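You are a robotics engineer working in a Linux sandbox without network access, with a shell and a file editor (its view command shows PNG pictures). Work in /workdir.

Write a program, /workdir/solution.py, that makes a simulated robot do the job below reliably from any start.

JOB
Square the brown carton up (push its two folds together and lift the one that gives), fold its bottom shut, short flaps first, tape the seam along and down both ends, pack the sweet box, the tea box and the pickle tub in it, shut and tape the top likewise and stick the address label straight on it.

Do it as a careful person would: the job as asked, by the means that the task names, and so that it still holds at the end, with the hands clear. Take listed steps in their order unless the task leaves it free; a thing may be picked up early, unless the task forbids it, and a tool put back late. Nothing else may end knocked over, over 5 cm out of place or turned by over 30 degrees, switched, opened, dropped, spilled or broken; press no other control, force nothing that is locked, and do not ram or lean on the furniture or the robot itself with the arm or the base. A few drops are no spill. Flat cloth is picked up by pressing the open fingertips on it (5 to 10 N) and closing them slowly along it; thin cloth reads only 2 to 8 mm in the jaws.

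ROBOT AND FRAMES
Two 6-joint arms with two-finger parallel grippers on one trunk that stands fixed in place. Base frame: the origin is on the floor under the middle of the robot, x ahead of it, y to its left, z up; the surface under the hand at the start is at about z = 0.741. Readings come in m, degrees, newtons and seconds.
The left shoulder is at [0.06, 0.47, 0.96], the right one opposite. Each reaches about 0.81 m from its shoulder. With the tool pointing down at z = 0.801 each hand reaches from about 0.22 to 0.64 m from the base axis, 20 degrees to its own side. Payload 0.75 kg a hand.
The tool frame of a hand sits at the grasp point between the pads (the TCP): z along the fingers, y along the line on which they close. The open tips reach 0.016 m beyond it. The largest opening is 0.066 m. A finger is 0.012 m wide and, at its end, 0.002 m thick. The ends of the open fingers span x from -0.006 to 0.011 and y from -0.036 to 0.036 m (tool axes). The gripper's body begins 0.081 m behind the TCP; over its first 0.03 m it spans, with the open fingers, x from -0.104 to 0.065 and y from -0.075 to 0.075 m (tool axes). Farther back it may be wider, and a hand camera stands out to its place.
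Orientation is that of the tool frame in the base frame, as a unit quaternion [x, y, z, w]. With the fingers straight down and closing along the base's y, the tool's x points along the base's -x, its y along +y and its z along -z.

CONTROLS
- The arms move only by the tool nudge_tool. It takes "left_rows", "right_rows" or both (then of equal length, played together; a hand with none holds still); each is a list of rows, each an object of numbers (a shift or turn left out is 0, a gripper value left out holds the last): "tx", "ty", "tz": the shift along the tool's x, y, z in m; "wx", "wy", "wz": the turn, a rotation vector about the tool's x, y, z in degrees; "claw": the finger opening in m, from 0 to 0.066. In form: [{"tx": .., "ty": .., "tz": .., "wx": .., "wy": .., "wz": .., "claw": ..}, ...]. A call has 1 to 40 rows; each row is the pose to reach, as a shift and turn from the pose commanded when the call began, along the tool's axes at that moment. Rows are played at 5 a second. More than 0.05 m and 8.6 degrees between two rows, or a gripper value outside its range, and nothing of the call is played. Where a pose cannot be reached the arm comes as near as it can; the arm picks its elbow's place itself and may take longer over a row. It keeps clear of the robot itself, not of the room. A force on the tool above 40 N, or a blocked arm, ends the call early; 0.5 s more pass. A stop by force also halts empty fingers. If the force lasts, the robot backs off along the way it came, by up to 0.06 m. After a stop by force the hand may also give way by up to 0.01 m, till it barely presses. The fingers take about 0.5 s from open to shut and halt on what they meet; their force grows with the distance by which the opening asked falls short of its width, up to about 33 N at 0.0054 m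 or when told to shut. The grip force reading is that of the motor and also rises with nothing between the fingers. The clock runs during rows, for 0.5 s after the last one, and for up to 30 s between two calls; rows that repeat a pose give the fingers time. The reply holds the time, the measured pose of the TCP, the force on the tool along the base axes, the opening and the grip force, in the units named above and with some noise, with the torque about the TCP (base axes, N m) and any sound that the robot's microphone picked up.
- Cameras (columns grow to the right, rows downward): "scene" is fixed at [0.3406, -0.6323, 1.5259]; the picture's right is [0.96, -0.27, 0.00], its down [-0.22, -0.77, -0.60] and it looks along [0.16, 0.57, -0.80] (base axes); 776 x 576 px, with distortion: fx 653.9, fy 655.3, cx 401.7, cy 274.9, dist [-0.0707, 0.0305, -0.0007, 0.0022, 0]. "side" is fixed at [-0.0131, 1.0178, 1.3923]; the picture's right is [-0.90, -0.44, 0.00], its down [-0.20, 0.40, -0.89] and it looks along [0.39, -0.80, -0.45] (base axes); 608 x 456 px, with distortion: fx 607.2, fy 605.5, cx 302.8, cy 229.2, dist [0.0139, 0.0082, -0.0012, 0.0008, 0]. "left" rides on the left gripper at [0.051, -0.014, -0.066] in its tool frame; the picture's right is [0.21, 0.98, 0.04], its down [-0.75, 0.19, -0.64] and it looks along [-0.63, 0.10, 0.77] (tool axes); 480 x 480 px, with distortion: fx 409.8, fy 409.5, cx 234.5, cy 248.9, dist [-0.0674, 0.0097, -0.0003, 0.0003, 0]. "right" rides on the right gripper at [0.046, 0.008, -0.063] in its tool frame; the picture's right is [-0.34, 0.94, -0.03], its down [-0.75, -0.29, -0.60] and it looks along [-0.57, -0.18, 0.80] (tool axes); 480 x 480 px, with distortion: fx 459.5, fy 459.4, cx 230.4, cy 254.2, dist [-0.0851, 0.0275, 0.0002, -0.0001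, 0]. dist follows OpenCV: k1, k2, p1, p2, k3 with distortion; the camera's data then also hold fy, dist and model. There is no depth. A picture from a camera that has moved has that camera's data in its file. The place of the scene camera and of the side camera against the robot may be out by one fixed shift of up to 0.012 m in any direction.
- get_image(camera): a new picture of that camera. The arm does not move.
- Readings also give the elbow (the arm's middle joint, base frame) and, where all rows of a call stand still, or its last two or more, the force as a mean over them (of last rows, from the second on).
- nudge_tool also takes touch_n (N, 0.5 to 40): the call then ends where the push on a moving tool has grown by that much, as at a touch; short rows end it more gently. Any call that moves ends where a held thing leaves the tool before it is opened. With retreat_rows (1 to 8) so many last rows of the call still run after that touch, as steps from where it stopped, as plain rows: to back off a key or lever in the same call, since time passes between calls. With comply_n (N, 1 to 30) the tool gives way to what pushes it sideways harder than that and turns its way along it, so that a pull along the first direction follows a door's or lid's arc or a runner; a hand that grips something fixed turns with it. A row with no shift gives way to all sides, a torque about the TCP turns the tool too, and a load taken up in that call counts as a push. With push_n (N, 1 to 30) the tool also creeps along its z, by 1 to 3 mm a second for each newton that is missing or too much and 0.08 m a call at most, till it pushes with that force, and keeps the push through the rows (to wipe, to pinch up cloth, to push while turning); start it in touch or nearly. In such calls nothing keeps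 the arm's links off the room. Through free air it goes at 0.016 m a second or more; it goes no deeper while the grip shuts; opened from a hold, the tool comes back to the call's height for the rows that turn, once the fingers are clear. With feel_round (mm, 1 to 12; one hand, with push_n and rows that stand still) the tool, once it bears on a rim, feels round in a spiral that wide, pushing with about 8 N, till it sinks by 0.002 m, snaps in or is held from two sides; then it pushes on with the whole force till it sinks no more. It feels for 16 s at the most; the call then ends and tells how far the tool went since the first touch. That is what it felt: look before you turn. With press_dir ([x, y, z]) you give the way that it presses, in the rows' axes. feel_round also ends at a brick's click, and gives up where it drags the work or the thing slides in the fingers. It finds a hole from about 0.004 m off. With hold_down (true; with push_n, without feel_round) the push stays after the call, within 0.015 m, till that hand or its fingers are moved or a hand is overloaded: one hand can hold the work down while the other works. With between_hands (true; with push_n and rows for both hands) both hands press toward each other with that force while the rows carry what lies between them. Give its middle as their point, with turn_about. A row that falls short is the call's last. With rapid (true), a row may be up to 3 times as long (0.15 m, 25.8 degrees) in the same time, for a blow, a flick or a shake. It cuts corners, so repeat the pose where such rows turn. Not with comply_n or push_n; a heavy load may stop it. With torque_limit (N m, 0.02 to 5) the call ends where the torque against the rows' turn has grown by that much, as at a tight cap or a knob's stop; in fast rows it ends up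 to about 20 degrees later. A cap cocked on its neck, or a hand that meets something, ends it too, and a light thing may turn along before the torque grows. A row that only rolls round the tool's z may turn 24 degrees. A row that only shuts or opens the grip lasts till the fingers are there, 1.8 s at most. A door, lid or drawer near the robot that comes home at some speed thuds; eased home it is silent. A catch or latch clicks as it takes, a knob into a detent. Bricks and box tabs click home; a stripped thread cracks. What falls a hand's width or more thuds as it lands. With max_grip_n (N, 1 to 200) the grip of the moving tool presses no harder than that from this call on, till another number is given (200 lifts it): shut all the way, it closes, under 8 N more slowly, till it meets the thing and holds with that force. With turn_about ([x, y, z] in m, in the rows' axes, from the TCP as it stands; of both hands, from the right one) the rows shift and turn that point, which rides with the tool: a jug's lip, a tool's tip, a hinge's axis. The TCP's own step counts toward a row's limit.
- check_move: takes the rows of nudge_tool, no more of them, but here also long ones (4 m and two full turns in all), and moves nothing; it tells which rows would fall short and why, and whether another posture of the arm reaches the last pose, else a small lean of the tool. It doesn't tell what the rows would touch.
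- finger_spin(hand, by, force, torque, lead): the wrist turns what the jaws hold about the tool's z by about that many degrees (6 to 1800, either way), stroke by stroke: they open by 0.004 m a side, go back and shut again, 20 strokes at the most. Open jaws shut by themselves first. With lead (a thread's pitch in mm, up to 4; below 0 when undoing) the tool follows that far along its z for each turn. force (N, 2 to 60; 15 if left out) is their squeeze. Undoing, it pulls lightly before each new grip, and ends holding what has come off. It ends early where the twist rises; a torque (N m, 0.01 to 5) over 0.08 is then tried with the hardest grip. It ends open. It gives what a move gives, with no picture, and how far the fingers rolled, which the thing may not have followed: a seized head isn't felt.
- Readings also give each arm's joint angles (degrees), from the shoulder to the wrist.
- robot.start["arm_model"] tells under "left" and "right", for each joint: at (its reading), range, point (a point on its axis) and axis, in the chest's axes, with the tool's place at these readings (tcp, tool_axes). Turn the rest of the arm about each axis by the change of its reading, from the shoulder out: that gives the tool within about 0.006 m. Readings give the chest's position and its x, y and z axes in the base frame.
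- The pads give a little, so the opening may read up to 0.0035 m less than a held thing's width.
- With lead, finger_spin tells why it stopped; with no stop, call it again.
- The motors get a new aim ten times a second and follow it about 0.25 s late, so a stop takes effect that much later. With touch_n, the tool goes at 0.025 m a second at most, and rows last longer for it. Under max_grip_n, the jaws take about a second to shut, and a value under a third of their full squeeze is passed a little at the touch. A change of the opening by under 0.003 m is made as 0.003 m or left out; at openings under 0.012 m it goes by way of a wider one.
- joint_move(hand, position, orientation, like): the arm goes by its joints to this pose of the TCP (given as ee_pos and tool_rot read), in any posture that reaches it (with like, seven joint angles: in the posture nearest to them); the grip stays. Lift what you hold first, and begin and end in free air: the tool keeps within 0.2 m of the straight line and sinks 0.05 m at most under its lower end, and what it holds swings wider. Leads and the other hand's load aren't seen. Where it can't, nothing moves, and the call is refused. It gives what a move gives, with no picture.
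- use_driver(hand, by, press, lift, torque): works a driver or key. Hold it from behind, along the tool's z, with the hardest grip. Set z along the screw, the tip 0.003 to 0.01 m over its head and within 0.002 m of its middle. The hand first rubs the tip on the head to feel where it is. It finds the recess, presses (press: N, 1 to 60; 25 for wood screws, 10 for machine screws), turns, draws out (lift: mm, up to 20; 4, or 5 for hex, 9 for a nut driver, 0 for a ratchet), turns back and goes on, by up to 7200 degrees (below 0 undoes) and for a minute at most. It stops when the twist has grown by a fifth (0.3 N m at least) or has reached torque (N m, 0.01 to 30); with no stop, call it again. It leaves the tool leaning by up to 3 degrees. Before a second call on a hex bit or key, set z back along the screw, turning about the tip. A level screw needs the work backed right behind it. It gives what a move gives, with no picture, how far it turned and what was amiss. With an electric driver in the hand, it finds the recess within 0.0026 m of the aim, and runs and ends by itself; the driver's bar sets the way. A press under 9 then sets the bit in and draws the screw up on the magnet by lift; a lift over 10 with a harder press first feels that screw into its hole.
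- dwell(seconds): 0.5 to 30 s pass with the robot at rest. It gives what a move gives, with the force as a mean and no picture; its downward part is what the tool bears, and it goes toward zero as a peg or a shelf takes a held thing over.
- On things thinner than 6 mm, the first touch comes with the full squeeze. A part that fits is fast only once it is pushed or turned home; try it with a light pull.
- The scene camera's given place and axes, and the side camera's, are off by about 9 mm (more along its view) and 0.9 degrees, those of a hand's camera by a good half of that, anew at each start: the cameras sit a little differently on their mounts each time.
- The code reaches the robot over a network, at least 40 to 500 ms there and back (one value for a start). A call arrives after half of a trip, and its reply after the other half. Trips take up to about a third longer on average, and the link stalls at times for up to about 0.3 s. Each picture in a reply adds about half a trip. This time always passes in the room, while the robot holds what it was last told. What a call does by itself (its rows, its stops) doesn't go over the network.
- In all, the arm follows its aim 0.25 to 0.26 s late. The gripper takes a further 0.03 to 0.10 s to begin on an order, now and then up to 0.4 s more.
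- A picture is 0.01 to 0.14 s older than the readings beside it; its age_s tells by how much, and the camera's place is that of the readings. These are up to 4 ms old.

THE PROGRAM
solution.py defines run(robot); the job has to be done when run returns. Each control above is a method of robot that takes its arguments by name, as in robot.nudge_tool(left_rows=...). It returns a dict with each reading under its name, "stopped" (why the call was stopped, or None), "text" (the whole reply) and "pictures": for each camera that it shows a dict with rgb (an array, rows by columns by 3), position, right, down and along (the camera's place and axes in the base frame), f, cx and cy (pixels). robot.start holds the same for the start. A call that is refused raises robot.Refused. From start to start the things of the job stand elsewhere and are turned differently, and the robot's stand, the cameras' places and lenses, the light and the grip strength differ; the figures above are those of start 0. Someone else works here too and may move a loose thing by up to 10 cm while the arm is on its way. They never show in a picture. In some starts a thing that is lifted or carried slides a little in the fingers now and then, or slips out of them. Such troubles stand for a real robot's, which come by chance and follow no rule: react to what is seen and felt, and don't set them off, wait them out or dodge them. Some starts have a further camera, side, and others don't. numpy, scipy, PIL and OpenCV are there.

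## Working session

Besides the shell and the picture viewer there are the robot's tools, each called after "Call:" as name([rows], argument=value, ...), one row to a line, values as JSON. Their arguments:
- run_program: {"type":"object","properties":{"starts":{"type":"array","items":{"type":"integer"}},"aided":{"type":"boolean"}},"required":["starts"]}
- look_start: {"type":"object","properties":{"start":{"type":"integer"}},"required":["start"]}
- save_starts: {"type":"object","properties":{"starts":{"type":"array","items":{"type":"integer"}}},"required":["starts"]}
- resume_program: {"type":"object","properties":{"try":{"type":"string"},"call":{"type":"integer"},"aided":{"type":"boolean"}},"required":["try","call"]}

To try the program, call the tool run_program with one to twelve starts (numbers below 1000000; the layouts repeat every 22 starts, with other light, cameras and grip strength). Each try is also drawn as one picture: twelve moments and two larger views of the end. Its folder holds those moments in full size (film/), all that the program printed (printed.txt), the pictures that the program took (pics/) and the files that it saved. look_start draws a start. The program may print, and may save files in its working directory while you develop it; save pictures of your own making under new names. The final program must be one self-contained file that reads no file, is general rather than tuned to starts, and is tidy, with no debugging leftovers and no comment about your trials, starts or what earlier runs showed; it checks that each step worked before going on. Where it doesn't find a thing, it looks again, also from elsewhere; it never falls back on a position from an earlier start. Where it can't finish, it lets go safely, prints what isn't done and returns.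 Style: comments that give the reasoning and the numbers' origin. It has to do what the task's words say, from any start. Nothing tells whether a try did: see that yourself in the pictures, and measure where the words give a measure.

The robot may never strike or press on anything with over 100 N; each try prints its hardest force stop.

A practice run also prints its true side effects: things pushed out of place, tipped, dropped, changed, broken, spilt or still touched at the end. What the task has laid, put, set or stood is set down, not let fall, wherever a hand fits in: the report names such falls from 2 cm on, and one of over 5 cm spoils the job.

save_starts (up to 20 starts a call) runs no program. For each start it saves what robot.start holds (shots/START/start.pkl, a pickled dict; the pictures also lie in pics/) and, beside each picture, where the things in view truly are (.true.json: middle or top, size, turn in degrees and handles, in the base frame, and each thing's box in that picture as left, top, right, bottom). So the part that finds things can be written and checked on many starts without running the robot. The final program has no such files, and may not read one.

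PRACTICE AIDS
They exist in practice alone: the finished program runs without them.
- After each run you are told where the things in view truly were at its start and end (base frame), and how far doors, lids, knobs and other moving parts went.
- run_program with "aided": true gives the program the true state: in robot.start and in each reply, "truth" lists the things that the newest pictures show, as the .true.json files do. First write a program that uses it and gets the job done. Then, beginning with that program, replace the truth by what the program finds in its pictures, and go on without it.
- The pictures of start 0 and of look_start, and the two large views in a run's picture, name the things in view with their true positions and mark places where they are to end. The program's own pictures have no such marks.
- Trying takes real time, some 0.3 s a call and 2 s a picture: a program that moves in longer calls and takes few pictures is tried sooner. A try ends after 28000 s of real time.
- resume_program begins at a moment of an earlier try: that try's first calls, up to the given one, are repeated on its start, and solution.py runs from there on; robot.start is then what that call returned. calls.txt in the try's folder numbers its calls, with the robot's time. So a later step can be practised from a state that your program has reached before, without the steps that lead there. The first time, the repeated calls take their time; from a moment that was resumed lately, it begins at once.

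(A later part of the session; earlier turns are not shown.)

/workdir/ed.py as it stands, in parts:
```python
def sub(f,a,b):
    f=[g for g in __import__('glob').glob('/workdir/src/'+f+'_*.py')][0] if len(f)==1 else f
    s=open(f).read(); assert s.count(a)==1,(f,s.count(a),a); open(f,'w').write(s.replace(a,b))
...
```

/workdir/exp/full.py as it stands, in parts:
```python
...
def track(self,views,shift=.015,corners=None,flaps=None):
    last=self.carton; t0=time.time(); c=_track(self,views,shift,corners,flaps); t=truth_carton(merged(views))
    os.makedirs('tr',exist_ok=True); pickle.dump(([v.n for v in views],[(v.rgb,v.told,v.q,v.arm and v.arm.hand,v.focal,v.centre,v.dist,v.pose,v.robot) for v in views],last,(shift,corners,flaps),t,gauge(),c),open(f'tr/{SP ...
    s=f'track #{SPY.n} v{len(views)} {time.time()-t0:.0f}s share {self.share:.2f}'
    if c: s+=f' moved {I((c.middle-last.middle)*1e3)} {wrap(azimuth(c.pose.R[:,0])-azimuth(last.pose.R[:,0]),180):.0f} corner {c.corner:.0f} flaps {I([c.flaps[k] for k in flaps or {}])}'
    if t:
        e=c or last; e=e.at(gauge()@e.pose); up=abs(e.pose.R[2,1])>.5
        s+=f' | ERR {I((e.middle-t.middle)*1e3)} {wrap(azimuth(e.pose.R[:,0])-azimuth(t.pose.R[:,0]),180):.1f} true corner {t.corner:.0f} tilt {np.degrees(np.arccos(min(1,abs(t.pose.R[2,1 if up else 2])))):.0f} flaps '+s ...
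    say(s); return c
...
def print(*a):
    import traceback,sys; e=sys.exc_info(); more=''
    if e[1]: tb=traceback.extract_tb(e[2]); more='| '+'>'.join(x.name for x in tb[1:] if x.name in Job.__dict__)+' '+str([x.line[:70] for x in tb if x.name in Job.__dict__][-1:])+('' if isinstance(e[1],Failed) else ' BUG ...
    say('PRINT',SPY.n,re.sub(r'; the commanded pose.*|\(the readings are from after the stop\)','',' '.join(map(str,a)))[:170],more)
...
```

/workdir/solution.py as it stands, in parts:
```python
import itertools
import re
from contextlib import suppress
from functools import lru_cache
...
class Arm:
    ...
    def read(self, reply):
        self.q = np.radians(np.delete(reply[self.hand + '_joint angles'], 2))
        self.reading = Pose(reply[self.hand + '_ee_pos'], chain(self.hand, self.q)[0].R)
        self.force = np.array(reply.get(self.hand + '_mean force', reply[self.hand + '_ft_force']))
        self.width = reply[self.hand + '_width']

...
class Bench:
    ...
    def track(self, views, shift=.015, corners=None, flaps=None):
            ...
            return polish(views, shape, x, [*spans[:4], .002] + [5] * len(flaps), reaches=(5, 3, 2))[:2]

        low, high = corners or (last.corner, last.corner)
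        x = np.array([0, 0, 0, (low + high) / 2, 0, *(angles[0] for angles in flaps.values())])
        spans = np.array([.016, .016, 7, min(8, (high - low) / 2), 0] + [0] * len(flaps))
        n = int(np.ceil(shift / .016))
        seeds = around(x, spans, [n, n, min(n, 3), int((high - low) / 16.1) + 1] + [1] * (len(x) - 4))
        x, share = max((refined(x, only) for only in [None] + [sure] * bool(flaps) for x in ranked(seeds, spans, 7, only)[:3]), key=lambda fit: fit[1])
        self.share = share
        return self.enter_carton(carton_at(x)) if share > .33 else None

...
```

```bash
cd /workdir && cat src/g_*.py; sed -n 1,330p src/h_*.py
```

```text
# ======================================================================== where to work

class Plan:
    """The spots on the table at which the stages of the job are within reach and have room.

    The goods do not count as obstacles: those that are in the way are put aside.
    """

    def __init__(self, bench):
        self.bench, self.body = bench, bench.body
        self.loose = [*CARD, *(good.name for good in bench.goods)]
        self.swept = []             # boxes that the hands and the carton will pass through
        self.offset = np.zeros(3)   # of the grid of spots, in its steps

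    def spots(self, x, y, yaw, spans=(.12, .2, 30)):
        """Spots round the given one, the nearest first; a turn of 7.5 degrees counts as 2 cm."""
        steps = np.array([.02, .02, 7.5])
        grid = itertools.product(*(range(-n, n + 1) for n in np.round(spans / steps).astype(int)))
        return [placed((x + dx, y + dy, self.bench.height), yaw + turn) for dx, dy, turn in (sorted(grid, key=norm) + self.offset) * steps]

    def room_for(self, boxes):
        return self.body.solids(without=['table', *self.loose]).distance(np.concatenate([box.skin(.04) for box in boxes])).min()

    def stands_free(self, boxes, overhang, gap):
        return min((self.bench.table.inv() @ box.skin(.04))[:, 0].min() for box in boxes) > -overhang and self.room_for(boxes) > gap

    def check_way(self, shapes):
        if not all(self.room_for(shape.boxes()) > .008 for shape in shapes[::-1]):
            raise NoRoom('something is in the way of the carton')
        return shapes

    def passage(self, carton, spot):
        """The standing carton's way to the spot. It swerves only if it gains room by that."""
        ways = [travelling(carton, standing(spot, carton.corner, carton.upper), swerve) for swerve in (0, .015, .03, .045)]
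        return max(ways, key=lambda way: min(self.room_for([box for shape in way for box in shape.boxes()]), .025))

    def trial(self, cartons, moves, overhang, gap):
        """What is swept if the carton takes these shapes and the hands make these moves; None where they cannot."""
        swept = [box for carton in cartons for box in carton.boxes()]
        if not self.stands_free(swept, overhang, gap):
            return None
        self.body.things['carton'] = swept
        try:
            paths = [(move, self.body.choose(move, self.loose[1:], alone=True, enough=.006)[0]) for move in moves]
        except Failed:
            return None
        return lambda: swept + [box for move, path in paths for q in path for box in
                                arm_boxes(move.hand, q, move.opening) + [b.moved(chain(move.hand, q)[0]) for b in move.load]]

    def find(self, what, spots, cartons, moves, overhang, gap=.012):
        """Among the first spots that will do, the one from which the carton may stray farthest."""
        def forgives(spot, play):
            slips = [placed((x * play, y * play, 0), 0) @ spot @ placed((0, 0, 0), 300 * x * y * play) for x in (1, -1) for y in (1, -1)]
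            return not play or all(self.trial(cartons(spot), moves(slip), overhang, gap + play) for slip in slips)

        best, plays = None, [0, .005, .01, .014]
        for spot in itertools.islice(filter(lambda spot: self.trial(cartons(spot), moves(spot), overhang, gap), spots), 30):
            while plays and forgives(spot, plays[0]):
                best, plays = spot, plays[1:]
            if not plays:
                break
        if best is None:
            raise Failed(f'there is no room on the table to {what}')
        self.count = 4 - len(plays)
        self.swept += self.trial(cartons(best), moves(best), overhang, gap)()
        return best

    def shutting(self, lid, rest):
        yield far_short(lid)
        yield steadying(lid)
        yield taping(lid, self.bench.gun)
        yield from (near_short(lid), wringing(lid, rest), far_long(lid, wrung(rest)), near_long(lid, rest))

    def squaring(self, spot):
        yield creasing(bent(spot, 90).lid)
        yield from (raising(None, spot), bending(spot))
        yield carrying(self.check_way(self.passage(bent(spot, 90), self.bottom)))

    def opening(self, spot, lifting):
        flat = self.bench.carton
        lying = flat.at(spot @ FLAT_MIDDLE.inv())
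        self.check_way(marching(lying, self.bend, OPENED))
        yield from (popping(lying), stopping(lying), lifting(flat.at(lying.pose, OPENED), self.bend))
        yield from (dragging(flat, spot, hand) for hand in SIDE if not lies_at(flat, spot))

    def filling(self, spot):
        carton = standing(spot, upper=TOP)
        self.check_way(tumbling(standing(self.bottom), carton))
        yield from (packing(carton.lid, good, place, least=0.) for good, place in zip(self.bench.goods, (1, -1, 0)))
        yield from (splaying(carton.lid, hand) for hand in SIDE)
        yield from (turning(standing(self.bottom), carton, hand) for hand in SIDE)

    def finishing(self, spot):
        carton = standing(spot, upper=TOP)
        yield from self.shutting(carton.lid, -45)
        yield carrying(self.check_way(self.passage(standing(self.fill, upper=TOP), spot)))
        carton.flaps = dict.fromkeys(carton.flaps, 90.)
        self.body.things['carton'] = carton.boxes()
        yield taking_label(self.bench.label, carton.lid, lambda move: self.body.can(move, self.loose[1:]))

    def make(self):
        """A spot that suits one stage may leave no room for a later one. Then the next attempt starts from other spots."""
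        flat, self.swept = self.bench.carton, []
        try:
            self.find_spots()
        finally:
            self.bench.enter_carton(flat)
            self.offset = self.body.chance.uniform(-1.5, 1.5, 3)
        self.keep_out = Solids([b for b in self.swept if b.pose.p[2] - np.abs(b.pose.R[2]) @ b.half < self.bench.height + .07])

    def find_spots(self):
        """The searches start where both arms reach best, with the seam pointing at the left shoulder."""
        bench, flat = self.bench, self.bench.carton
        x = max(.4, (bench.table @ [0, -bench.table.p[1], 0])[0] + .14)
        self.bottom = self.find('shut the bottom', self.spots(x, -.06, -25), lambda s: [standing(s)], lambda s: self.shutting(standing(s).lid, 0), .02)
        self.bend = self.find('square the carton', self.spots(x, -.06, -65), lambda s: [bent(s, c) for c in (33, 90, 135)], self.squaring, .02)
        for lifting in (raising, rearing):
            with suppress(Failed if lifting is raising else ()):
                self.flat = self.find('open the carton', [flat.pose @ FLAT_MIDDLE] + self.spots(x + .04, -.16, -72),
                                      lambda s: [flat.at(pose) for pose in sliding(flat, s)[2:]], lambda s: self.opening(s, lifting), .07, .002)
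                break
        self.fill = self.find('fill the carton', self.spots(x - .02, -.02, -10), lambda s: [splayed(s)], self.filling, .035, .008)
        self.top = self.find('shut the top', self.spots(x, -.04, -25), lambda s: [standing(s, upper=TOP)], self.finishing, .02)

    def at_hand(self, good, pose):
        """Whether a good that lies so is out of the way, and the left hand can take it while the carton stands to be filled."""
        if self.keep_out.distance(skin_of(good.boxes(pose))).min() < (.012 if pose is good.pose else .02):
            return False
        self.body.things['carton'] = splayed(self.fill.shifted(.01 * EY)).boxes()
        handy = all(self.body.can(taking(good, pose, 'left', dip)) for dip in (78, 66))
        self.bench.enter_carton(self.bench.carton)
        return handy


# ======================================================================== the job

class Job:
    def __init__(self, robot):
        self.body = Body(robot)
        self.bench = Bench(self.body)
        self.plan = Plan(self.bench)
        self.left, self.right = self.body.arms
        self.gun_shift = Pose()         # how far the robot has moved the tape gun from where it lay
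        self.folding = True             # whether the upper short flaps may have been bent
        self.tacked = False             # whether tape holds the upper flaps down
        self.slip = np.zeros(3)         # how far the gun's roller has slid in the hand, in the gun's axes
        self.label_manner = None        # how the hand has taken the label

    def steps(self):
        """What is to be done, in order."""
        (sweets, tea, tub), plan = self.bench.goods, self.plan
        return [('finding the things', self.bench.survey), ('planning where to work', self.prepare), ('making room', self.clear),
                ('opening the carton', self.open_carton), ('squaring it up', self.square), ('setting it in place', lambda: self.set_in_place(plan.bottom)),
                ('shutting the bottom', self.shut), ('taping the bottom', self.tape), ('seeing that there is still room', self.clear),
                ('turning the carton over', self.turn_over), ('spreading its top flaps', self.splay),
                ('packing the sweet box', lambda: self.pack(sweets, 1)), ('packing the tea box', lambda: self.pack(tea, -1)),
                ('packing the pickle tub', lambda: self.pack(tub, 0)), ('setting it in place again', lambda: self.set_in_place(plan.top)),
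                ('shutting the top', self.shut), ('taping the top', self.tape), ('sticking the label on', self.stick_label)]

    def work(self):
        undone = [name for name, _ in itertools.dropwhile(lambda step: self.accomplish(*step), self.steps())]
        if self.bench.gun.pose and not self.accomplish('tidying up', self.tidy_up):
            undone.append('tidying up')
        print('Not done: ' + ', '.join(undone) if undone else 'The carton is packed, taped and labelled.')

    def accomplish(self, name, step):
        """Whether the step gets done. If it fails, for whatever reason, it is begun anew from the state that it has left."""
        for attempt in range(4):
            try:
                if attempt and self.bench.carton:
                    self.look_again()
                step()
                return True
            except Exception as trouble:
                print(f'Trouble with {name}: {trouble}')
                self.let_go()
        return False

    def let_go(self):
        """Draw both hands out of the work, put back what they carry and park them."""
        arms = sorted(self.body.arms, key=lambda arm: bool(arm.holding))
        for arm in arms[::-1]:
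            if not arm.idle:
                self.withdraw(arm)
        for arm in arms:
            with suppress(Failed):
                if arm.holding and arm.holding.home:
                    self.put_back(arm)
                self.body.park(arm)

    def look_again(self):
        """Find the carton in whatever shape it may have by now."""
        bench, arms, carton = self.bench, self.body.arms, self.bench.carton
        if not carton.stands:
            if bench.watch(arms, .03, corners=(2, 40)).corner < GIVEN:
                bench.carton.corner = FLAT.corner
        elif self.tacked:
            bench.watch(arms, .03)
        else:
            short = np.arange(4, 85, 16) if self.folding else ()
            flaps = {key: [min(carton.flaps[key], DOWN - SPRING), *angles]
                     for key, angles in zip(carton.upper_flaps[::-1], [np.arange(-44, 53, 16)] * 2 + [short] * 2)}
            bench.watch(arms, .03, corners=(90, 90) if carton.upper == TOP else (12, 96), flaps=flaps)

    def prepare(self):
        self.persist(self.bench.gun, self.right, self.ready_gun)
        self.plan.make()

    def approach(self, thing, move):
        """Go to the second pose of the move that `move()` gives for the thing's place. Gives the move's poses.

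        Someone may move the thing while the hand is on its way, so it looks from both poses.
        """
        bench, body, stayed = self.bench, self.body, False
        for _ in range(5):
            before, arm = thing.pose, getattr(self, move().hand)
            way, = body.begin(move())
            sure = bench.confirm(thing, bench.sight.picture(arm)) or stayed
            if sure and norm(thing.pose.p - before.p) < .012:
                way = [thing.pose @ before.inv() @ pose for pose in way]
                body.move(arm, way[1], step=.018)
                if sure := stayed or bench.lies_still(thing, bench.sight.picture(arm)):
                    return way
                body.move(arm, way[0])
            if not sure:
                bench.seek(thing, arm)
            stayed = not sure and norm(thing.pose.p - before.p) < .012
        raise Failed(f'the {thing.name} is not where it seems to be')

    def grasp(self, arm, thing, hold, width, **options):
        """Go the last of the way to the hold and shut the jaws, which should then stand that wide."""
        body = self.body
        body.settle(arm)
        with suppress(Stopped):
            body.move(arm, hold, step=.012)
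        if norm(arm.pose.p - hold.p) > .009:
            raise Missed(f'the fingers came down on the {thing.name}')
        body.settle(arm)
        if abs(body.grip(arm, 0., **options) - width) > .2 * width:
            raise Missed(f'the jaws missed the {thing.name}')
        arm.carry(thing)

    def set_down(self, arm, low):
        """Lower what the hand holds till it bears at the hand's pose `low`, and let go."""
        body = self.body
        body.move(arm, lifted(low, .012), step=.014)
        body.settle(arm)
        with suppress(Stopped):
            body.move(arm, lifted(low, -.002), step=.005)
        if arm.pose.p[2] > low.p[2] + .015:
            raise Failed(f'the {arm.holding.name} has caught on something')
        arm.carry(False)
        body.grip(arm, min(arm.width + .02, OPEN), max_grip_n=200)

    def put_back(self, arm):
        thing = arm.holding
        pose, (over, low, *away) = thing.home
        self.body.begin(Move(arm.hand, arm.width, [(0, [over, low])], touches=['table'], least=-.01))
        self.set_down(arm, low)
        self.bench.enter(thing, pose)
        self.body.move(arm, away)
        thing.home, arm.idle = None, True

    def withdraw(self, arm):
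        """Draw the hand back and up as far as the arm can. Unless it carries something, it opens a little first."""
        arm.idle = True
        with suppress(Failed):
            self.body.move(arm, arm.pose)
            if not arm.holding:
                self.body.grip(arm, min(arm.width + .025, OPEN), max_grip_n=200)
        for back, up in ((.03, 0), (.015, .05)):
            with suppress(Failed):
                self.body.move(arm, lifted(arm.aim.back(back), up), step=.012)

    def regain(self, thing, arm, trouble):
        """The hand has missed the thing or lost it. It backs off and looks for it."""
        print(f'{trouble}; trying again')
        self.withdraw(arm)
        with suppress(Failed):
            self.bench.seek(thing, arm)

    def persist(self, thing, arm, action):
        for _ in range(3):
            try:
                return action()
            except Missed as trouble:
                self.regain(thing, arm, trouble)
        return action()

    # -------------------------------------------------------------------- the goods

    def take(self, good, arm, dip):
        body = self.body
        above, over, hold = self.approach(good, lambda: taking(good, good.pose, arm.hand, dip, LEANS))
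        self.grasp(arm, good, hold, good.size[1], max_grip_n=GENTLE)
        good.size[:2] *= (arm.width + .001) / good.size[1]
        good.home = good.pose, (over, hold, over, above)
        arm.carry(good, good.boxes(good_hold(good, dip).inv()))
        del body.things[good.name]
        body.move(arm, [over, above])

    def put_aside(self, good, arm, suits):
        """Move the good to a free spot that suits; False if this arm cannot."""
        bench, body = self.bench, self.body
        others = body.solids(without=['table', good.name])
        room = np.minimum(np.minimum(self.plan.keep_out.distance(bench.places + .03 * UP), others.distance(bench.places)), .085)
        places = bench.places[np.argsort(.05 * np.linalg.norm(bench.places - good.pose.p, axis=1) - room)]
        spots = [placed(p, azimuth(p - shoulder('left')) + turn) for p in places for turn in (0, 35, -35, 70)]
        spots = [spot for spot in spots if others.distance(skin_of(good.boxes(spot))).min() > .028
                 and (bench.table.inv() @ skin_of(good.boxes(spot)))[:, 0].min() > .01]
        for dip in filter(lambda dip: self.body.can(taking(good, good.pose, arm.hand, dip, LEANS)), TAKING_DIPS):
            for spot in filter(lambda spot: suits(good, spot) and self.body.can(taking(good, spot, arm.hand, dip)), spots):
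                try:
                    self.take(good, arm, dip)
                    (above, over, low), = body.begin(taking(good, spot, arm.hand, dip))
                    body.move(arm, over)
                    self.set_down(arm, low)
                    bench.enter(good, spot)
                    body.move(arm, [over, above])
                    arm.idle = True
                except Missed as trouble:
                    self.regain(good, arm, trouble)
                return True
        return False

    def clear(self):
        """Put the goods where they are out of the way and the left hand can take them for packing."""
        def in_reach(good, pose):
            return self.body.can(taking(good, pose, 'left', TAKING_DIPS[1]))

        for _ in range(10):
            self.bench.review(self.left)
            waiting = [good for good in self.bench.goods if not self.plan.at_hand(good, good.pose)]
            if not (any(self.put_aside(good, self.left, self.plan.at_hand) for good in waiting)
                    or any(self.put_aside(good, self.right, in_reach) for good in waiting if not in_reach(good, good.pose))):
                return

    def pack(self, good, place):
        self.persist(good, self.left, lambda: self.put_in(good, place))

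    def put_in(self, good, place):
        body, bench, arm, lid = self.body, self.bench, self.left, self.bench.carton.lid
        if bench.carton.covers(good.pose.p):
            return
        dip = body.choose(packing(lid, good, place), alone=True)[2]
        self.take(good, arm, dip)
        (high, over, low), _ = body.begin(packing(lid, good, place, [dip]))
        body.move(arm, over, step=.018)
        self.set_down(arm, low)
        good.pose = low @ good_hold(good, dip).inv()
        body.move(arm, [low.back(.025), over, high], step=.015)
        if not bench.packed(good):
            raise Missed(f'the {good.name} is not to be seen in the carton')

    # -------------------------------------------------------------------- squaring up

    def drag(self):
        body, bench, flat = self.body, self.bench, self.bench.carton
        ways = {arm: body.begin(dragging(flat, self.plan.flat, arm.hand))[0] for arm in body.arms}
        body.move_both({arm: [way[1], arm.pressing(way[1], -10 * UP)] for arm, way in ways.items()}, step=.012)
        body.move_both({arm: [arm.pressing(b, 3 * unit(b.p - a.p + 1e-6) - 10 * UP) for a, b in zip(way[1:-2], way[2:-1])]
                        for arm, way in ways.items()}, step=.012)
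        body.move_both({arm: way[-2:] for arm, way in ways.items()})
        bench.enter_carton(flat.at(sliding(flat, self.plan.flat)[-1]))
        bench.watch([self.right], .03, corners=(2, 40) if flat.corner > GIVEN else None)

    def squeeze(self, higher):
        """Push the folds together and lift the right one.

        It gives only if the push passes between the two layers; 4 mm above or below, it clamps them
        shut. So the right hand first feels for the table, and takes its height from there.
        """
        body, left, right, flat = self.body, self.left, self.right, self.bench.carton
        along = flat.pose.R[:, 0]
        (_, before, *arc), tip = body.begin(popping(flat))
        (_, stop), = body.begin(stopping(flat))
        ground = lifted(before, self.bench.height - min((before @ corner)[2] for corner in (FRONT_TIP, REAR_TIP)))
        body.move_both({left: [lifted(stop, .008)], right: [lifted(ground, .008)]})
        body.settle(left, right)
        body.move_both({left: [left.pressing(stop, -10 * UP)], right: [right.pressing(ground, -8 * UP)]}, step=.008)
        higher += np.clip(right.pose.p[2] - ground.p[2], -.004, .005)
        body.move(right, lifted(before, higher))
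        pushes = [push * unit(flat.edge(0) - pose @ tip) for pose, (_, push) in zip(arc, GIVING)]
        with suppress(Stopped):
            body.creep(right, lifted(arc[0], higher).shifted(-.01 * along), 4)
            body.move_both({right: [right.pressing(lifted(pose, higher), push, tip) for pose, push in zip(arc, pushes)],
                            left: [left.pressing(stop, -.6 * level(push) - 10 * UP) for push in pushes]}, step=.007)
        body.move_both({right: [right.pose, right.pose.shifted(.05 * along - .02 * UP)], left: [left.pose] * 2}, step=.01)
        body.move_both({right: [right.aim.shifted(.02 * along + .06 * UP)], left: [left.aim.shifted(.06 * UP - .015 * along)]})
        left.idle = right.idle = True

    def open_carton(self):
        """Drag the carton to where it can be squeezed, and squeeze it till it gives. If it slides off meanwhile, it is dragged back."""
        def handy(flat):
            if flat.corner > GIVEN:
                return any(self.body.can(lifting(flat, self.plan.bend)) for lifting in (raising, rearing))
            return lies_at(flat, self.plan.flat)

        heights = [-.002, -.0035, 0, -.002, .002]
        while True:
            for _ in range(2):
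                if not handy(self.bench.carton):
                    self.drag()
            if self.bench.carton.corner > GIVEN:
                return
            if not heights:
                raise Failed('the carton does not give')
            self.squeeze(heights.pop(0))
            self.look_again()

    def grip_card(self, arm):
        if self.body.grip(arm, 0.) < .0015:
            raise Failed('the carton is not in the jaws')

    def rear(self):
        """The lower finger lifts the fold while the jaws close. They squeeze the tube flat, but it opens again when they let go."""
        body, right, spot = self.body, self.right, self.plan.bend
        (_, before, take, pinch, *way, low, away), = body.begin(rearing(self.bench.carton, spot))
        body.move(right, [before, take], step=.015)
        body.play({right: [take.toward(pinch, t) for t in np.linspace(0, 1, 8)]}, {right: np.linspace(.036, .014, 8)})
        self.grip_card(right)
        body.move(right, way, step=.015, turn=6, rest=3)
        body.move(right, low, step=.006)
        self.bench.enter_carton(bent(lifted(spot, -.006), OPENED))
        body.play({right: [low] * 10}, {right: np.linspace(.012, .046, 10)})
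        body.move(right, away, step=.012)
        self.bench.watch(body.arms, .03, corners=(4, 30))

    def square(self):
        """Stand the tube up, bend it past square since the creases spring back, and fold in a short flap that keeps it square."""
        body, bench, right, spot = self.body, self.bench, self.right, self.plan.bend
        if not bench.carton.stands:
            self.open_carton()
            body.park(self.left)
            if not body.can(raising(bench.carton, spot)):
                self.rear()
        corner = bench.carton.corner if bench.carton.stands else OPENED
        if corner > SQUARISH and bench.carton.flaps[LEFT, BOTTOM] > CREASED:
            return
        way, hold = body.begin(raising(bench.carton, spot, corner))
        body.move(right, way[1:3])
        self.grip_card(right)
        body.move(right, way[3:11], rest=3)
        body.move(right, way[11], step=.008)
        bench.enter_carton(bent(spot, corner))
        if corner < SQUARISH and not any(self.bend(hold) for _ in range(3)):
            raise Failed('the tube does not stay open')
        if not any(self.crease() for _ in range(3)):
            raise Failed('the first short flap does not stay in')
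        body.grip(right, .03)
        body.move(right, lifted(right.aim.back(.03), .012))
        bench.watch(body.arms, corners=(80, 96), flaps={(LEFT, BOTTOM): (50, 34, 18)})

    def bend(self, hold):
        body, bench, left, right, spot = self.body, self.bench, self.left, self.right, self.plan.bend
        first = bench.enter_carton(bent(spot, bench.carton.corner))
        body.move(right, first.flap(BACK, BOTTOM) @ hold, step=.012)
        _, manner = body.begin(bending(spot, first.corner))
        for corners, gap in ((np.linspace(first.corner, OVERBENT, 12), 0), (np.linspace(150, 75, 6), .025)):
            tubes = [bent(spot, corner) for corner in corners]
            body.move_both({left: [pushing_wall(tube, *manner, gap) for tube in tubes],
                            right: [tube.flap(BACK, BOTTOM) @ hold for tube in tubes]}, step=.015)
```

```bash
cd /workdir && sed -n 331,800p src/h_*.py
```

```text
        body.move(left, left.aim.back(.04))
        # The tube has turned in the jaws, so they let it settle on the table and take it anew.
        tube = bench.enter_carton(bent(lifted(spot, -.006), 84))
        body.move(right, lifted(tube.flap(BACK, BOTTOM) @ hold, -.003))
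        body.grip(right, .024)
        tube = bench.watch([left], .03, corners=(12, 92))
        body.move(right, tube.flap(BACK, BOTTOM) @ hold, step=.008)
        self.grip_card(right)
        return tube.corner > SQUARISH

    def crease(self):
        body, bench, left, right, tube = self.body, self.bench, self.left, self.right, self.bench.carton
        square, hold = tube.at(tube.wall(BACK) @ Carton(Pose(), 90.).wall(BACK).inv(), 90.), right.aim
        lid = placed(square.lid.p, azimuth(square.pose.R[:, 0]))
        way, = body.begin(creasing(lid))
        body.settle(left)
        self.fold(left, way[1:], [.8 * folding_force(lid, -EX, f, .058) for f in FOLD], hold, 0)
        body.move_both({left: [way[-1].shifted(lid.R @ [-.07, 0, .07])], right: [hold]})
        bench.enter_carton(square)
        return bench.watch([left], corners=(80, 96), flaps={(LEFT, BOTTOM): (50, 34, 18, 0)}).flaps[LEFT, BOTTOM] > CREASED

    def set_in_place(self, spot):
        body, stages = self.body, self.plan.passage(self.bench.carton, spot)
        move = carrying(stages)
        arm = getattr(self, move.hand)
        (_, take, *way, away), = body.begin(move)
        body.move(arm, take, step=.015)
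        self.grip_card(arm)
        body.move(arm, way, step=.015, turn=6)
        body.grip(arm, .03)
        body.move(arm, away)
        self.bench.enter_carton(stages[-1])

    # -------------------------------------------------------------------- shutting

    def note_flaps(self, *angles):
        """Note the angles of the upper flaps: near and far short, far and near long."""
        carton = self.bench.carton
        carton.flaps.update(zip(carton.upper_flaps, angles))
        self.bench.enter_carton(carton)

    def watch_flaps(self, arms, *angles):
        """Look at the standing carton. Gives its lid and the angles of its upper flaps.

        Each angle is given as a number where it is known, and else as a list of those that are likely.
        """
        self.note_flaps(*(np.ravel(angle)[0] for angle in angles))
        keys = self.bench.carton.upper_flaps
        unsure = {key: angle for key, angle in zip(keys, angles) if np.ndim(angle)}
        carton = self.bench.watch(arms, corners=(80, 96) if unsure and self.bench.carton.upper == BOTTOM else (90, 90), flaps=unsure)
        return carton.lid, [carton.flaps[key] for key in keys]

    def fold(self, arm, way, forces, hold, down, tip=TIP):
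        """One hand folds a flap while the other, at `hold`, presses the carton down and takes up the sideways push."""
        other = self.body.other(arm)
        self.body.move_both({arm: [arm.pressing(pose, force, tip) for pose, force in zip(way, forces)],
                             other: [other.pressing(hold, -down * UP - .75 * level(force)) for force in forces]}, step=.008)

    def sink(self, arm, height):
        """Press springy flaps harder or less hard, till the hand stands at that height."""
        for _ in range(4):
            if abs(arm.pose.p[2] - height) > .004:
                self.body.move(arm, lifted(arm.aim, np.clip(height - arm.pose.p[2], -.01, .01)), step=.005, rest=2)

    def shut(self):
        """Short flaps first. The flaps spring back, so one hand always holds down what has been folded.

        If the hands have had to let go, a long flap that has been folded still leans in so far that it keeps the short ones down.
        """
        near, *others = (self.bench.carton.flaps[key] for key in self.bench.carton.upper_flaps)
        lid, rests = self.watch_flaps(self.body.arms, [near, near - 15, near + 15], *([angle] for angle in others))
        self.folding = True
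        if rests[2] < 35:
            self.shut_short(lid, rests)
            lid, rests = self.watch_flaps([self.left], DOWN, DOWN, [rests[2]], [rests[3]])
            rests[2] = self.wring(lid, rests[2])
        if rests[3] < 35:
            self.shut_long(lid, rests)
        else:
            self.span()

    def shut_short(self, lid, rests):
        body, left, right = self.body, self.left, self.right
        far, near = body.begin(far_short(lid))[0], body.begin(near_short(lid))[0]
        pushes = [closing_force(lid, -EX, f, .052, rests[0]) for f in FOLD]
        pulls = [closing_force(lid, EX, f, .065, rests[1]) for f in FOLD[:-1]]
        tip, beyond = outer_tip(far[1].R, lid.R[:, 0]), .006 * lid.R[:, 0]
        if rests[0] < CREASED:
            # Two new creases are bent against each other; one alone would slide the carton along on its taped bottom.
            body.move(right, [far[1].shifted(2 * beyond), far[1].shifted(beyond)], step=.015)
            body.settle(left, right)
            body.move_both({left: [left.pressing(pose, push) for pose, push in zip(near[1:-1], pushes)],
                            right: [right.pressing(pose, pull, tip) for pose, pull in zip(far[1:-1], pulls)]}, step=.008)
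            body.move(left, left.pressing(near[-1], -14 * UP), step=.008)
        else:
            stop = far[1].shifted(lid.R @ [.002, 0, -.036])
            body.move(right, [far[1].shifted(2 * beyond), stop.shifted(beyond)], step=.015)
            body.settle(left, right)
            self.fold(left, near[1:], pushes, stop, 0)
            body.move_both({left: [left.pressing(near[-1], -14 * UP)] * 2, right: [stop.shifted(beyond), far[1].shifted(beyond)]}, step=.012)
            self.fold(right, far[1:-1], pulls, near[-1], 14, tip)
        body.move(right, [right.pressing(lifted(far[-1], .003), -5 * UP), right.pressing(far[-1], -8 * UP)], step=.005)
        # A centimetre deep: any higher and the long flap jams on the short ones, much deeper and it meets the hand.
        self.sink(right, far[-1].p[2] - .008)
        body.move_both({left: [lifted(near[-1], .015), near[-1].shifted(lid.R @ [-.09, 0, .03])],
                        right: [right.pressing(right.aim, -5 * UP)] * 2})
        self.sink(right, far[-1].p[2] - .01)

    def wring(self, lid, rest):
        body, left = self.body, self.left
        way, = body.begin(wringing(lid, rest), .015)
        body.move(left, way[1], step=.015)
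        body.settle(left)
        body.grip(left, 0.)
        body.move(left, way[2:-1], step=.01)
        body.grip(left, .024)
        body.move(left, way[-1])
        self.note_flaps(DOWN, DOWN, wrung(rest))
        return wrung(rest)

    def shut_long(self, lid, rests):
        body, left, right = self.body, self.left, self.right
        rest = min(rests[2], 35)
        way, = body.begin(far_long(lid, rest), .015)
        hold = way[-1]
        self.fold(left, way[1:], [closing_force(lid, EY, f, out, max(rests[2], 20)) for f, out in long_fold(rest)], right.aim, 1)
        body.move(left, left.pressing(hold, -14 * UP))
        if not right.idle:
            body.move(right, [right.pose, right.pose.back(.12)])
        lid, rests = self.watch_flaps([right], DOWN, DOWN, DOWN, [rests[3]])
        _, y, z = lid.inv() @ left.pose @ FRONT_TIP
        if not .01 < y < .04 or abs(z) > .012:
            raise Failed('the left hand does not hold the far long flap down')

        way, = body.begin(near_long(lid, rests[3]))
        self.fold(right, way[1:], [closing_force(lid, -EY, f, out, rests[3]) for f, out in long_fold(rests[3])], hold, 14)
        body.move(right, right.pressing(way[-1], -10 * UP))

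        # The left hand, tilted so that its free finger clears the near flap's edge, opens across the seam and holds both flaps.
        toward = np.sign(hold.R[:, 1] @ lid.R[:, 1])
        stages = [(0, 5), (0, 10)] + [(w, 10) for w in np.linspace(.012, .048, 6)] + [(.048, 10), (.048, 5), (.048, 0), (.048, 0)]
        rows = []
        for k, (opening, tilt) in enumerate(stages):
            tip = FRONT_TIP + EY * toward * opening / 2
            pose = with_tip(hold @ FRONT_TIP, rot(lid.R[:, 0], -tilt) @ hold.R, tip)
            rows.append(left.pressing(pose, -14 * UP, tip) if k < 9 else left.pressing(pose, -22 * UP, FRONT_TIP))
        try:
            body.play({left: rows}, {left: [opening for opening, _ in stages]})
        except Stopped:
            if left.width < .044:
                raise
            body.move(left, left.pressing(left.pose, -22 * UP, FRONT_TIP), rest=3)
        body.move(right, [right.pose, right.pose.back(.08)])
        self.check_hold()

    def hold_down(self, move):
        (_, hold), = self.body.begin(move, .015)
        self.body.move(self.left, [hold, self.left.pressing(hold, -18 * UP)], step=.01)

    def span(self):
        self.hold_down(spanning(self.bench.carton.lid))
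        self.check_hold()

    def check_hold(self):
        lid, _ = self.watch_flaps([self.right], DOWN, DOWN, DOWN, DOWN)
        tips = np.array([lid.inv() @ self.left.pose @ (FRONT_TIP + EY * side * self.left.width / 2) for side in (-1, 1)])
        if tips[:, 1].min() > -.004 or tips[:, 1].max() < .004 or np.abs(tips[:, 2]).max() > .012:
            raise Failed('the left hand does not hold both long flaps down')

    # -------------------------------------------------------------------- taping

    def shift_gun(self, change):
        """Slide the gun to a pose that is given in its own axes."""
        body, gun, right = self.body, self.bench.gun, self.right
        way, = body.begin(shifting_gun(gun.pose, gun.pose @ change))
        self.grasp(right, gun, way[1], HANDLE)
        body.move(right, way[2:-1], step=.008, turn=4)
        right.carry(False)
        body.grip(right, .048)
        self.bench.enter(gun, gun.pose @ change)
        if not gun.home:
            self.gun_shift = self.gun_shift @ change
        body.move(right, way[-1])
        self.bench.seek(gun, right)

    def ready_gun(self):
        """Where the wrist cannot turn to the handle's heading, or the trunk is in the way, the gun is first turned a little."""
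        gun, others = self.bench.gun, self.body.solids(without=['table', 'tape gun'])
        changes = sorted(itertools.product((0, .02, -.02, .04), (0, .02, -.02, .04, -.04), range(-180, 180, 5)), key=lambda c: norm(c * np.array([600, 600, 1])))

        def handy(pose, play):
            return all(self.body.can(taking_gun(pose @ placed((0, 0, 0), turn))) for turn in np.arange(-play, play + 1, 2))

        def suits(change):
            points = skin_of(gun.boxes(gun.pose @ change))
            return others.distance(points).min() > .01 and handy(gun.pose @ change, 6)

        for _ in range(3):
            if handy(gun.pose, 2):
                return
            self.bench.seek(gun, self.right)
            for change in filter(suits, (placed((x, y, 0), turn) for x, y, turn in changes)):
                if self.body.can(shifting_gun(gun.pose, gun.pose @ change)):
                    self.shift_gun(change)
                    break

    def right_gun(self):
        """The gun is laid down at a free spot near its own, with its handle about toward the shoulder."""
        body, gun, right = self.body, self.bench.gun, self.right
        others, foot = body.solids(without=['table', gun.name]), level(shoulder('right')) + self.bench.height * UP
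        spots = [placed(foot + reach * heading(yaw), yaw + turn) for reach in (.36, .4, .44) for yaw in range(-40, 31, 10) for turn in (25, -25)]
        for spot in sorted(spots, key=lambda spot: norm(spot.p - gun.home[0].p)):
            if others.distance(skin_of(gun.boxes(spot))).min() > .02 and body.can(righting_gun(gun.pose, spot)):
                break
        else:
            raise NoRoom('there is no room to turn the tape gun over')
        (_, take, *way, away), = body.begin(righting_gun(gun.pose, spot))
        self.grasp(right, gun, take, HANDLE)
        body.move(right, way, step=.015)
        right.carry(False)
        body.grip(right, .048)
        self.bench.enter(gun, spot)
        body.move(right, away)

    def take_gun(self):
        body, gun, right = self.body, self.bench.gun, self.right
        # It has a home only if it was taken and has not been put back: it has fallen.
        if gun.home and self.bench.gun_overturned(right):
            self.right_gun()
            if self.bench.gun_overturned(right):
                raise Missed('the tape gun still lies on its wrong side')
        self.ready_gun()
        above, before, hold, over = self.approach(gun, lambda: taking_gun(gun.pose))
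        self.grasp(right, gun, hold, HANDLE)
        gun.home = gun.home or (gun.pose, (over, hold, before, above))
        right.carry(gun, gun.boxes(GUN_HOLD.inv()), (4., GUN_HOLD.inv() @ [.02, 0, .029]))
        del body.things[gun.name]
        body.move(right, over, step=.015)

    def return_gun(self):
        if not self.right.holding:
            self.take_gun()
        elif self.roller()[0] < -WALL - .03:
            # Back along the seam: from the near end the joints would swing the gun high and wide.
            with suppress(OutOfReach):
                self.roll((-WALL - .045, ROOF + .04, 55, 0, 0), (0, ROOF + .04, 70, 0, 0), (WALL, ROOF + .04, 85, 0, 0), step=.025)
        self.put_back(self.right)

    def tidy_up(self):
        """The gun goes back as near to where it lay as the hand can bring it."""
        def restore():
            changes = (Pose().toward(self.gun_shift.inv(), share) for share in np.linspace(1, .2, 9))
            for change in itertools.islice((c for c in changes if self.body.can(shifting_gun(gun.pose, gun.pose @ c))), 1):
                self.shift_gun(change)

        gun = self.bench.gun
        if norm(self.gun_shift.p) > .025 or self.gun_shift.angle_to(Pose()) > 18:
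            self.bench.seek(gun, self.right)
            self.persist(gun, self.right, restore)
        for arm in self.body.arms:
            self.body.park(arm)

    def roller(self):
        """Where the roller is, in the lid's axes."""
        return self.bench.carton.lid.inv() @ self.right.pose @ GUN_HOLD.inv() @ (ROLLER + self.slip)

    def roll(self, *stations, step=.007):
        """Each station is the roller's x and z over the seam, the gun's slope, and the push along x and z. Gives where the roller is."""
        right, lid, roller = self.right, self.bench.carton.lid, GUN_HOLD.inv() @ ROLLER
        self.body.move(right, [right.pressing(rolling(lid, x, z, slope) @ Pose(-self.slip @ GUN_HOLD.R), lid.R @ [fx, 0, fz], roller)
                               for x, z, slope, fx, fz in stations], step=step, turn=4)
        if norm(self.roller()[::2] - stations[-1][:2]) > .03 + .0015 * norm(stations[-1][3:]):
            raise Failed('the tape gun has caught on something')
        return self.roller()

    def aim_gun(self):
        """The gun may have slid in the jaws on its way. The left hand's camera looks along the seam and shows where the roller is."""
        self.slip = np.zeros(3)
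        expected = self.roll((*HOVER, 88, 0, 0), step=.012) + HANG
        seen = self.bench.find_roller(self.bench.sight.picture(self.left), expected)
        if seen is not None:
            # The gun points down, with its z to the right. Two millimetres may be the camera's error.
            _, beside, above = seen - expected - np.clip(seen - expected, -.002, .002)
            self.slip = np.array([-above, 0, -beside])
        self.roll((WALL + .016, HOVER[1], 85, 0, 0), step=.012)

    def begin_strip(self, far):
        """Up the far wall and along a third of the seam.

        The tape takes hold under about 10 N. Unrolling it takes about 4 N and, on bare card, is heard as a rip.
        """
        body, roll = self.body, self.roll
        roll((WALL + .018, -TAIL - .006, far, 0, 0), (WALL + .012, -TAIL - .004, far, 0, 0), step=.012)
        body.settle(self.right)
        # The roller rises as it comes in: rolled back over its own start, the tape would snap.
        roll((WALL, -TAIL, far, -11, 1), step=.005)
        roll((WALL, -.03, far, -11, 2), (WALL, -.008, far, -11, 3), step=.01)
        # The roller has to be clear of the edge before it goes on, or it would push the carton along.
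        over = ROOF + .007
        over += max(ROOF + .003 - roll((WALL, .002, far, -5, 4), (WALL - .002, over, 90, -2, 4))[2], 0)
        body.heard = ''
        roll((WALL - .002, over, 90, -2, 4), (END - .008, over, 85, -4, 2), (END - .016, ROOF, 85, -4, -7), (.04, ROOF, 85, -4, -8))
        roll((.04, ROOF, 85, 0, -10))
        if not (self.tacked or body.heard.endswith('rip')):
            raise Failed('the tape does not run along the seam')

    def end_strip(self, near):
        """On along the seam and down the near wall; there the gun is tilted so that its blade cuts."""
        body, roll = self.body, self.roll
        roll((.03, ROOF, 85, -4, -8), (-.07, ROOF, 60, -4, -8), (.008 - END, ROOF, 38, -4, -8))
        # Again the roller has to be clear of the edge, but only just: drawn far out, the tape tears.
        over, flat = WALL + .002, near - 5
        over += np.clip(roll((-WALL, ROOF, 30, -4, -1), (-over, .006, flat, -3, -1))[0] + WALL + .003, -.004, .02)
        deep = roll((-over, .006, flat, -3, -1), (-over, -.003, flat, 0, -4), (-WALL, -.006, flat, 10, -3), (-WALL, -.016, flat, 10, -1), step=.005)[0] + WALL
        # The push turns the gun in the jaws. Then the roller seems to be in the wall, and it is lower than it seems.
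        low = np.clip(deep, .003, .014) - TAIL
        roll((-WALL, low, near, 10, -1), step=.008)
        body.heard = ''
        for higher, slope in ((0, 46), (0, 54), (.002, 60), (.009, 54), (.011, 64), (.016, 70)):
            roll((-WALL, low + higher, slope, 10, -1))
            if body.heard.endswith('snap'):
                roll((-WALL - .03, low + higher, slope, 0, 0), (-WALL - .045, -.02, 50, 0, 0), step=.012)
                return
        raise Failed('the tape is not cut')

    def lift_off(self, arm, distance=.07):
        self.body.move(arm, [arm.pose, arm.pose.back(distance)], step=.015)
        arm.idle = True

    def lay_strip(self):
        """Fetch the gun, run it over the seam and put it back; False if the strip was broken off.

        Each strip starts from a fresh grip, as the gun creeps in the jaws.
        """
        body, left, right, whole = self.body, self.left, self.right, False
        if left.idle:
            self.span()
        self.take_gun()
        lid = self.bench.carton.lid
        try:
            _, far, near = body.begin(taping(lid, self.bench.gun), .02, alone=True)
            self.aim_gun()
            self.begin_strip(far)
            # That much tape holds the flaps. The left hand makes way and holds the carton from the side.
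            self.tacked = True
            self.lift_off(left)
            self.hold_down(steadying(lid))
            self.end_strip(near)
            whole = True
        except Failed as trouble:
            if not right.holding:
                raise
            print(trouble)
            outward = lid.R[:, 0] * np.sign(self.roller()[0])
            with suppress(OutOfReach, Stopped):
                body.move(right, [right.pose, right.pose.shifted(.025 * outward + .01 * UP)], step=.01)
                body.move(right, lifted(right.aim, .04), step=.01)
        if self.tacked:
            self.lift_off(left)
            body.park(left)
        self.persist(self.bench.gun, right, self.return_gun)
        return whole

    def tape(self):
        """If the strip is not seen to be whole, another one is laid over it."""
        bench, strips = self.bench, 0
        for _ in range(4):
            strips += self.persist(bench.gun, self.right, self.lay_strip)
            bench.watch([self.right])
            if self.tacked and bench.taped():
                return
            if self.tacked and strips == 3:
                print('Three strips have been laid, yet the pictures do not show tape everywhere.')
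                return
        raise Failed('the tape does not cover the seam and both ends')

    # -------------------------------------------------------------------- turning over

    def turn_over(self):
        body, bench, goal = self.body, self.bench, standing(self.plan.fill, upper=TOP)
        if bench.carton.upper == TOP:
            return
        plans = {arm: body.begin(turning(bench.carton, goal, arm.hand)) for arm in body.arms}
        body.move_both({arm: [way[1].shifted(-.006 * inward[0])] for arm, (way, inward) in plans.items()})
        body.settle(*body.arms)
        squeezing = {arm: [arm.pressing(pose, 10 * n) for pose, n in zip(way[1:], inward)] for arm, (way, inward) in plans.items()}
        body.move_both({arm: way[:1] for arm, way in squeezing.items()}, step=.004)
        body.move_both({arm: way[1:-1] for arm, way in squeezing.items()}, step=.012)
        body.move_both({arm: way[-1:] for arm, way in squeezing.items()}, step=.005)
        body.move_both({arm: [arm.pose, way[-1]] for arm, (way, _) in plans.items()}, step=.008)
        self.folding = self.tacked = False
        bench.enter_carton(goal)
        bench.watch(body.arms)

    def splay(self):
        """Bend both long flaps outward, each against the other, so that the gripper fits in."""
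        def keep_in_place():
            if norm((self.bench.carton.middle - self.plan.fill.p)[:2]) > .02:
                self.left.idle = self.right.idle = True
                with suppress(NoRoom):
                    self.set_in_place(self.plan.fill)

        body = self.body
        keep_in_place()
        for _ in range(3):
            lid = self.bench.carton.lid
            ways = {arm: body.begin(splaying(lid, arm.hand))[0] for arm in body.arms}
            body.move_both({arm: way[1:2] for arm, way in ways.items()})
            body.move_both({arm: [arm.pressing(pose, folding_force(lid, EY * SIDE[arm.hand], min(f, 0), .058)) for pose, f in zip(way[1:], SPLAY)]
                            for arm, way in ways.items()}, step=.008)
            body.move_both({arm: [arm.pose, lifted(arm.pose, .09)] for arm in body.arms}, step=.012)
            _, rests = self.watch_flaps(body.arms, 0, 0, [-45, -25, -8], [-45, -25, -8])
            keep_in_place()
            if max(rests[2:]) < -25:
                return
        raise Failed('the long flaps do not stay spread')

    # -------------------------------------------------------------------- the label

    def press_label(self, x):
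        (_, press), = self.body.begin(pressing_lid(self.bench.carton.lid, 'right', x, LABEL_SIDE, .03, (75, 68, 60, 52, 44)), .015)
        self.body.move(self.right, [press, self.right.pressing(press, -10 * UP)], step=.008, rest=2)

    def take_label(self):
        body, left, label = self.body, self.left, self.bench.label
        self.bench.seek(label, left)
        (_, pinch, peeled), *manner = body.begin(taking_label(label, self.bench.carton.lid, body.can), .02)
        body.settle(left)
        body.move(left, pinch, step=.008)
        body.settle(left)
        body.grip(left, 0.)
        self.label_manner = manner
        left.carry(label, [Box(pinch.inv() @ label.pose, (-.057, .057), (-.038, .038), label.size[2] + np.array([-.03, .005]))])
        body.move(left, peeled, step=.006)
        body.move(left, lifted(peeled, .04), step=.012)

    def lay_label(self):
        """The right hand holds the label's far end down while the left draws its lower finger off the glue."""
        body, left, lid = self.body, self.left, self.bench.carton.lid
        (_, *way, off, away), = body.begin(laying_label(lid, *self.label_manner), .015)
        body.settle(left)
        body.move(left, way, step=.006)
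        left.carry(False)
        self.press_label(.03)
        body.move(left, lifted(way[-1], .006), claw=.012, rest=3)
        body.move(left, off, step=.005)
        body.move(left, away, step=.012)
        body.park(left)
        self.lift_off(self.right, .03)

    def stick_label(self):
        if not self.label_manner:
            self.take_label()
        if self.left.holding:
            self.lay_label()
        for x in (0, -.033):
            self.press_label(x)
            self.lift_off(self.right, .03)
        if not self.bench.labelled():
            self.label_manner = None
            raise Failed('the label is not to be seen on the lid')


def run(robot):
    Job(robot).work()
```

```bash
cd /workdir && cat ed.py && sed -n 20,45p exp/full.py && cat > /tmp/e1.py <<'EOF'
from ed import sub
sub('e',"        self.share = share\n","")
sub('g',"        self.count = 4 - len(plays)\n","")
sub('a',"import itertools\nimport re\n",'''"""Squares up a flat carton, shuts and tapes its bottom, packs three goods, shuts and tapes the top and labels it.

The arms and cameras are first calibrated on the flat carton, because their readings are some degrees out.
A plan then picks spots on the table where each stage is within reach, and goods in the way are put aside.
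There is no force sensor, so forces are set by aiming the soft joints beyond what the hand touches.
Each step is checked by sight, by the jaws' width or by sound, and is begun anew if it has not worked.

Lengths are in metres, angles in degrees (joint angles in radians) and forces in newtons.
"""
import itertools
import re
''')
EOF
./py /tmp/e1.py; sed -i 's/ share {self.share:.2f}//' exp/full.py; grep -n "share" exp/full.py src/dbg.py | head; cat src/[a-z]_*.py > solution.py; python3 -m py_compile solution.py; python3 -m pyflakes solution.py 2>&1 | head; grep -n "open(\|pickle\|imwrite\|import os\|time\." solution.py | head; wc solution.py
python3 - <<'EOF'
import ast,re,collections
s=open('/workdir/solution.py').read()
t=ast.parse(s)
names=collections.Counter(re.findall(r'[A-Za-z_]\w*',s))
defs=[]
for n in ast.walk(t):
    if isinstance(n,(ast.FunctionDef,ast.ClassDef)): defs.append(n.name)
for n in t.body:
    if isinstance(n,ast.Assign):
        for x in ast.walk(n.targets[0]):
            if isinstance(x,ast.Name): defs.append(x.id)
used=collections.Counter()
for n in ast.walk(t):
    if isinstance(n,ast.Name) and isinstance(n.ctx,ast.Load): used[n.id]+=1
    if isinstance(n,ast.Attribute) and isinstance(n.ctx,ast.Load): used[n.attr]+=1
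print('unused',[d for d in defs if not used[d]])
st=set(n.attr for n in ast.walk(t) if isinstance(n,ast.Attribute) and isinstance(n.ctx,ast.Store))
print('unused attrs',[a for a in st if not used[a]])
EOF
```

```text
def sub(f,a,b):
    f=[g for g in __import__('glob').glob('/workdir/src/'+f+'_*.py')][0] if len(f)==1 else f
    s=open(f).read(); assert s.count(a)==1,(f,s.count(a),a); open(f,'w').write(s.replace(a,b))
def cut(f,a,b,new):
    f=__import__('glob').glob(f'/workdir/src/{f}_*.py')[0]
    s=open(f).read(); assert s.count(a)==1; i=s.index(a); j=s.index(b,i) if b else len(s); open(f,'w').write(s[:i]+new+s[j:])
    return T
_picture=Sight.picture
def picture(self,arm=None):
    v=_picture(self,arm); v.n=SPY.n; v.truth=dict(SPY.now); return v
Sight.picture=picture
def gauge(): return getattr(JOB,'G',Pose())
_track=Bench.track
def track(self,views,shift=.015,corners=None,flaps=None):
    last=self.carton; t0=time.time(); c=_track(self,views,shift,corners,flaps); t=truth_carton(merged(views))
    os.makedirs('tr',exist_ok=True); pickle.dump(([v.n for v in views],[(v.rgb,v.told,v.q,v.arm and v.arm.hand,v.focal,v.centre,v.dist,v.pose,v.robot) for v in views],last,(shift,corners,flaps),t,gauge(),c),open(f'tr/{SPY.n}.pkl','wb'))
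    s=f'track #{SPY.n} v{len(views)} {time.time()-t0:.0f}s share {self.share:.2f}'
    if c: s+=f' moved {I((c.middle-last.middle)*1e3)} {wrap(azimuth(c.pose.R[:,0])-azimuth(last.pose.R[:,0]),180):.0f} corner {c.corner:.0f} flaps {I([c.flaps[k] for k in flaps or {}])}'
    if t:
        e=c or last; e=e.at(gauge()@e.pose); up=abs(e.pose.R[2,1])>.5
        s+=f' | ERR {I((e.middle-t.middle)*1e3)} {wrap(azimuth(e.pose.R[:,0])-azimuth(t.pose.R[:,0]),180):.1f} true corner {t.corner:.0f} tilt {np.degrees(np.arccos(min(1,abs(t.pose.R[2,1 if up else 2])))):.0f} flaps '+str([round(t.flaps[t.facing(-e.wall(k[0]).R[:,2])],0) for k in flaps or {}]).replace('.0','').replace(' ','')
    say(s); return c
Bench.track=track
def report(tag,thing,views,ok):
    t=merged(views).get({'tape gun':'red tape gun'}.get(thing.name,thing.name)); s=f'{tag} #{SPY.n} {thing.name} {ok}'
    if t and ok and hasattr(JOB,'G'):
        p=gauge()@thing.pose; s+=f' ERR {I((p.p-t["centre"])[:2]*1e3)} {wrap(azimuth(p.R[:,0])-t["yaw"]-90*(thing.name=="address label"),thing.period):.0f}'
        if norm((p.p-t["centre"])[:2])<.004 and (thing.period<90 or abs(wrap(azimuth(p.R[:,0])-t["yaw"]-90*(thing.name=="address label"),thing.period))<3): return ok
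    if hasattr(JOB,'G') or not ok: say(s)
    return ok
_spot=Bench.spot; Bench.spot=lambda s,thing,views,bar=0:_spot(s,thing,views,1) if bar else report('spot',thing,views,_spot(s,thing,views))
_confirm=Bench.confirm; Bench.confirm=lambda s,thing,view:report('confirm',thing,[view],_confirm(s,thing,view))
exp/full.py:73:_share=Sight.share
exp/full.py:74:def share(s,view,colour,points):
exp/full.py:75:    v=_share(s,view,colour,points); say('share',SPY.n,colour,round(v,2),view.sees(points).sum(),len(points),'False' if v<.6 else ''); return v
exp/full.py:76:Sight.share=share
python3.13: No module named pyflakes
1222:                      Tub('pickle tub', 'yellow', (.056, .056, .043))]
2135:                ('packing the pickle tub', lambda: self.pack(tub, 0)), ('setting it in place again', lambda: self.set_in_place(plan.top)),
  2905  19211 151429 solution.py
unused ['run', '__init__', '__matmul__', '__init__', '__init__', '__init__', '__init__', '__init__', '__init__', '__init__', '__init__', '__init__', '__init__', '__init__', '__init__', '__init__']
unused attrs []
```

```bash
cd /workdir && rm -f resume.pkl && cp -r src src_v17 && cp solution.py final_v17.py
```

```text
(no output)
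```

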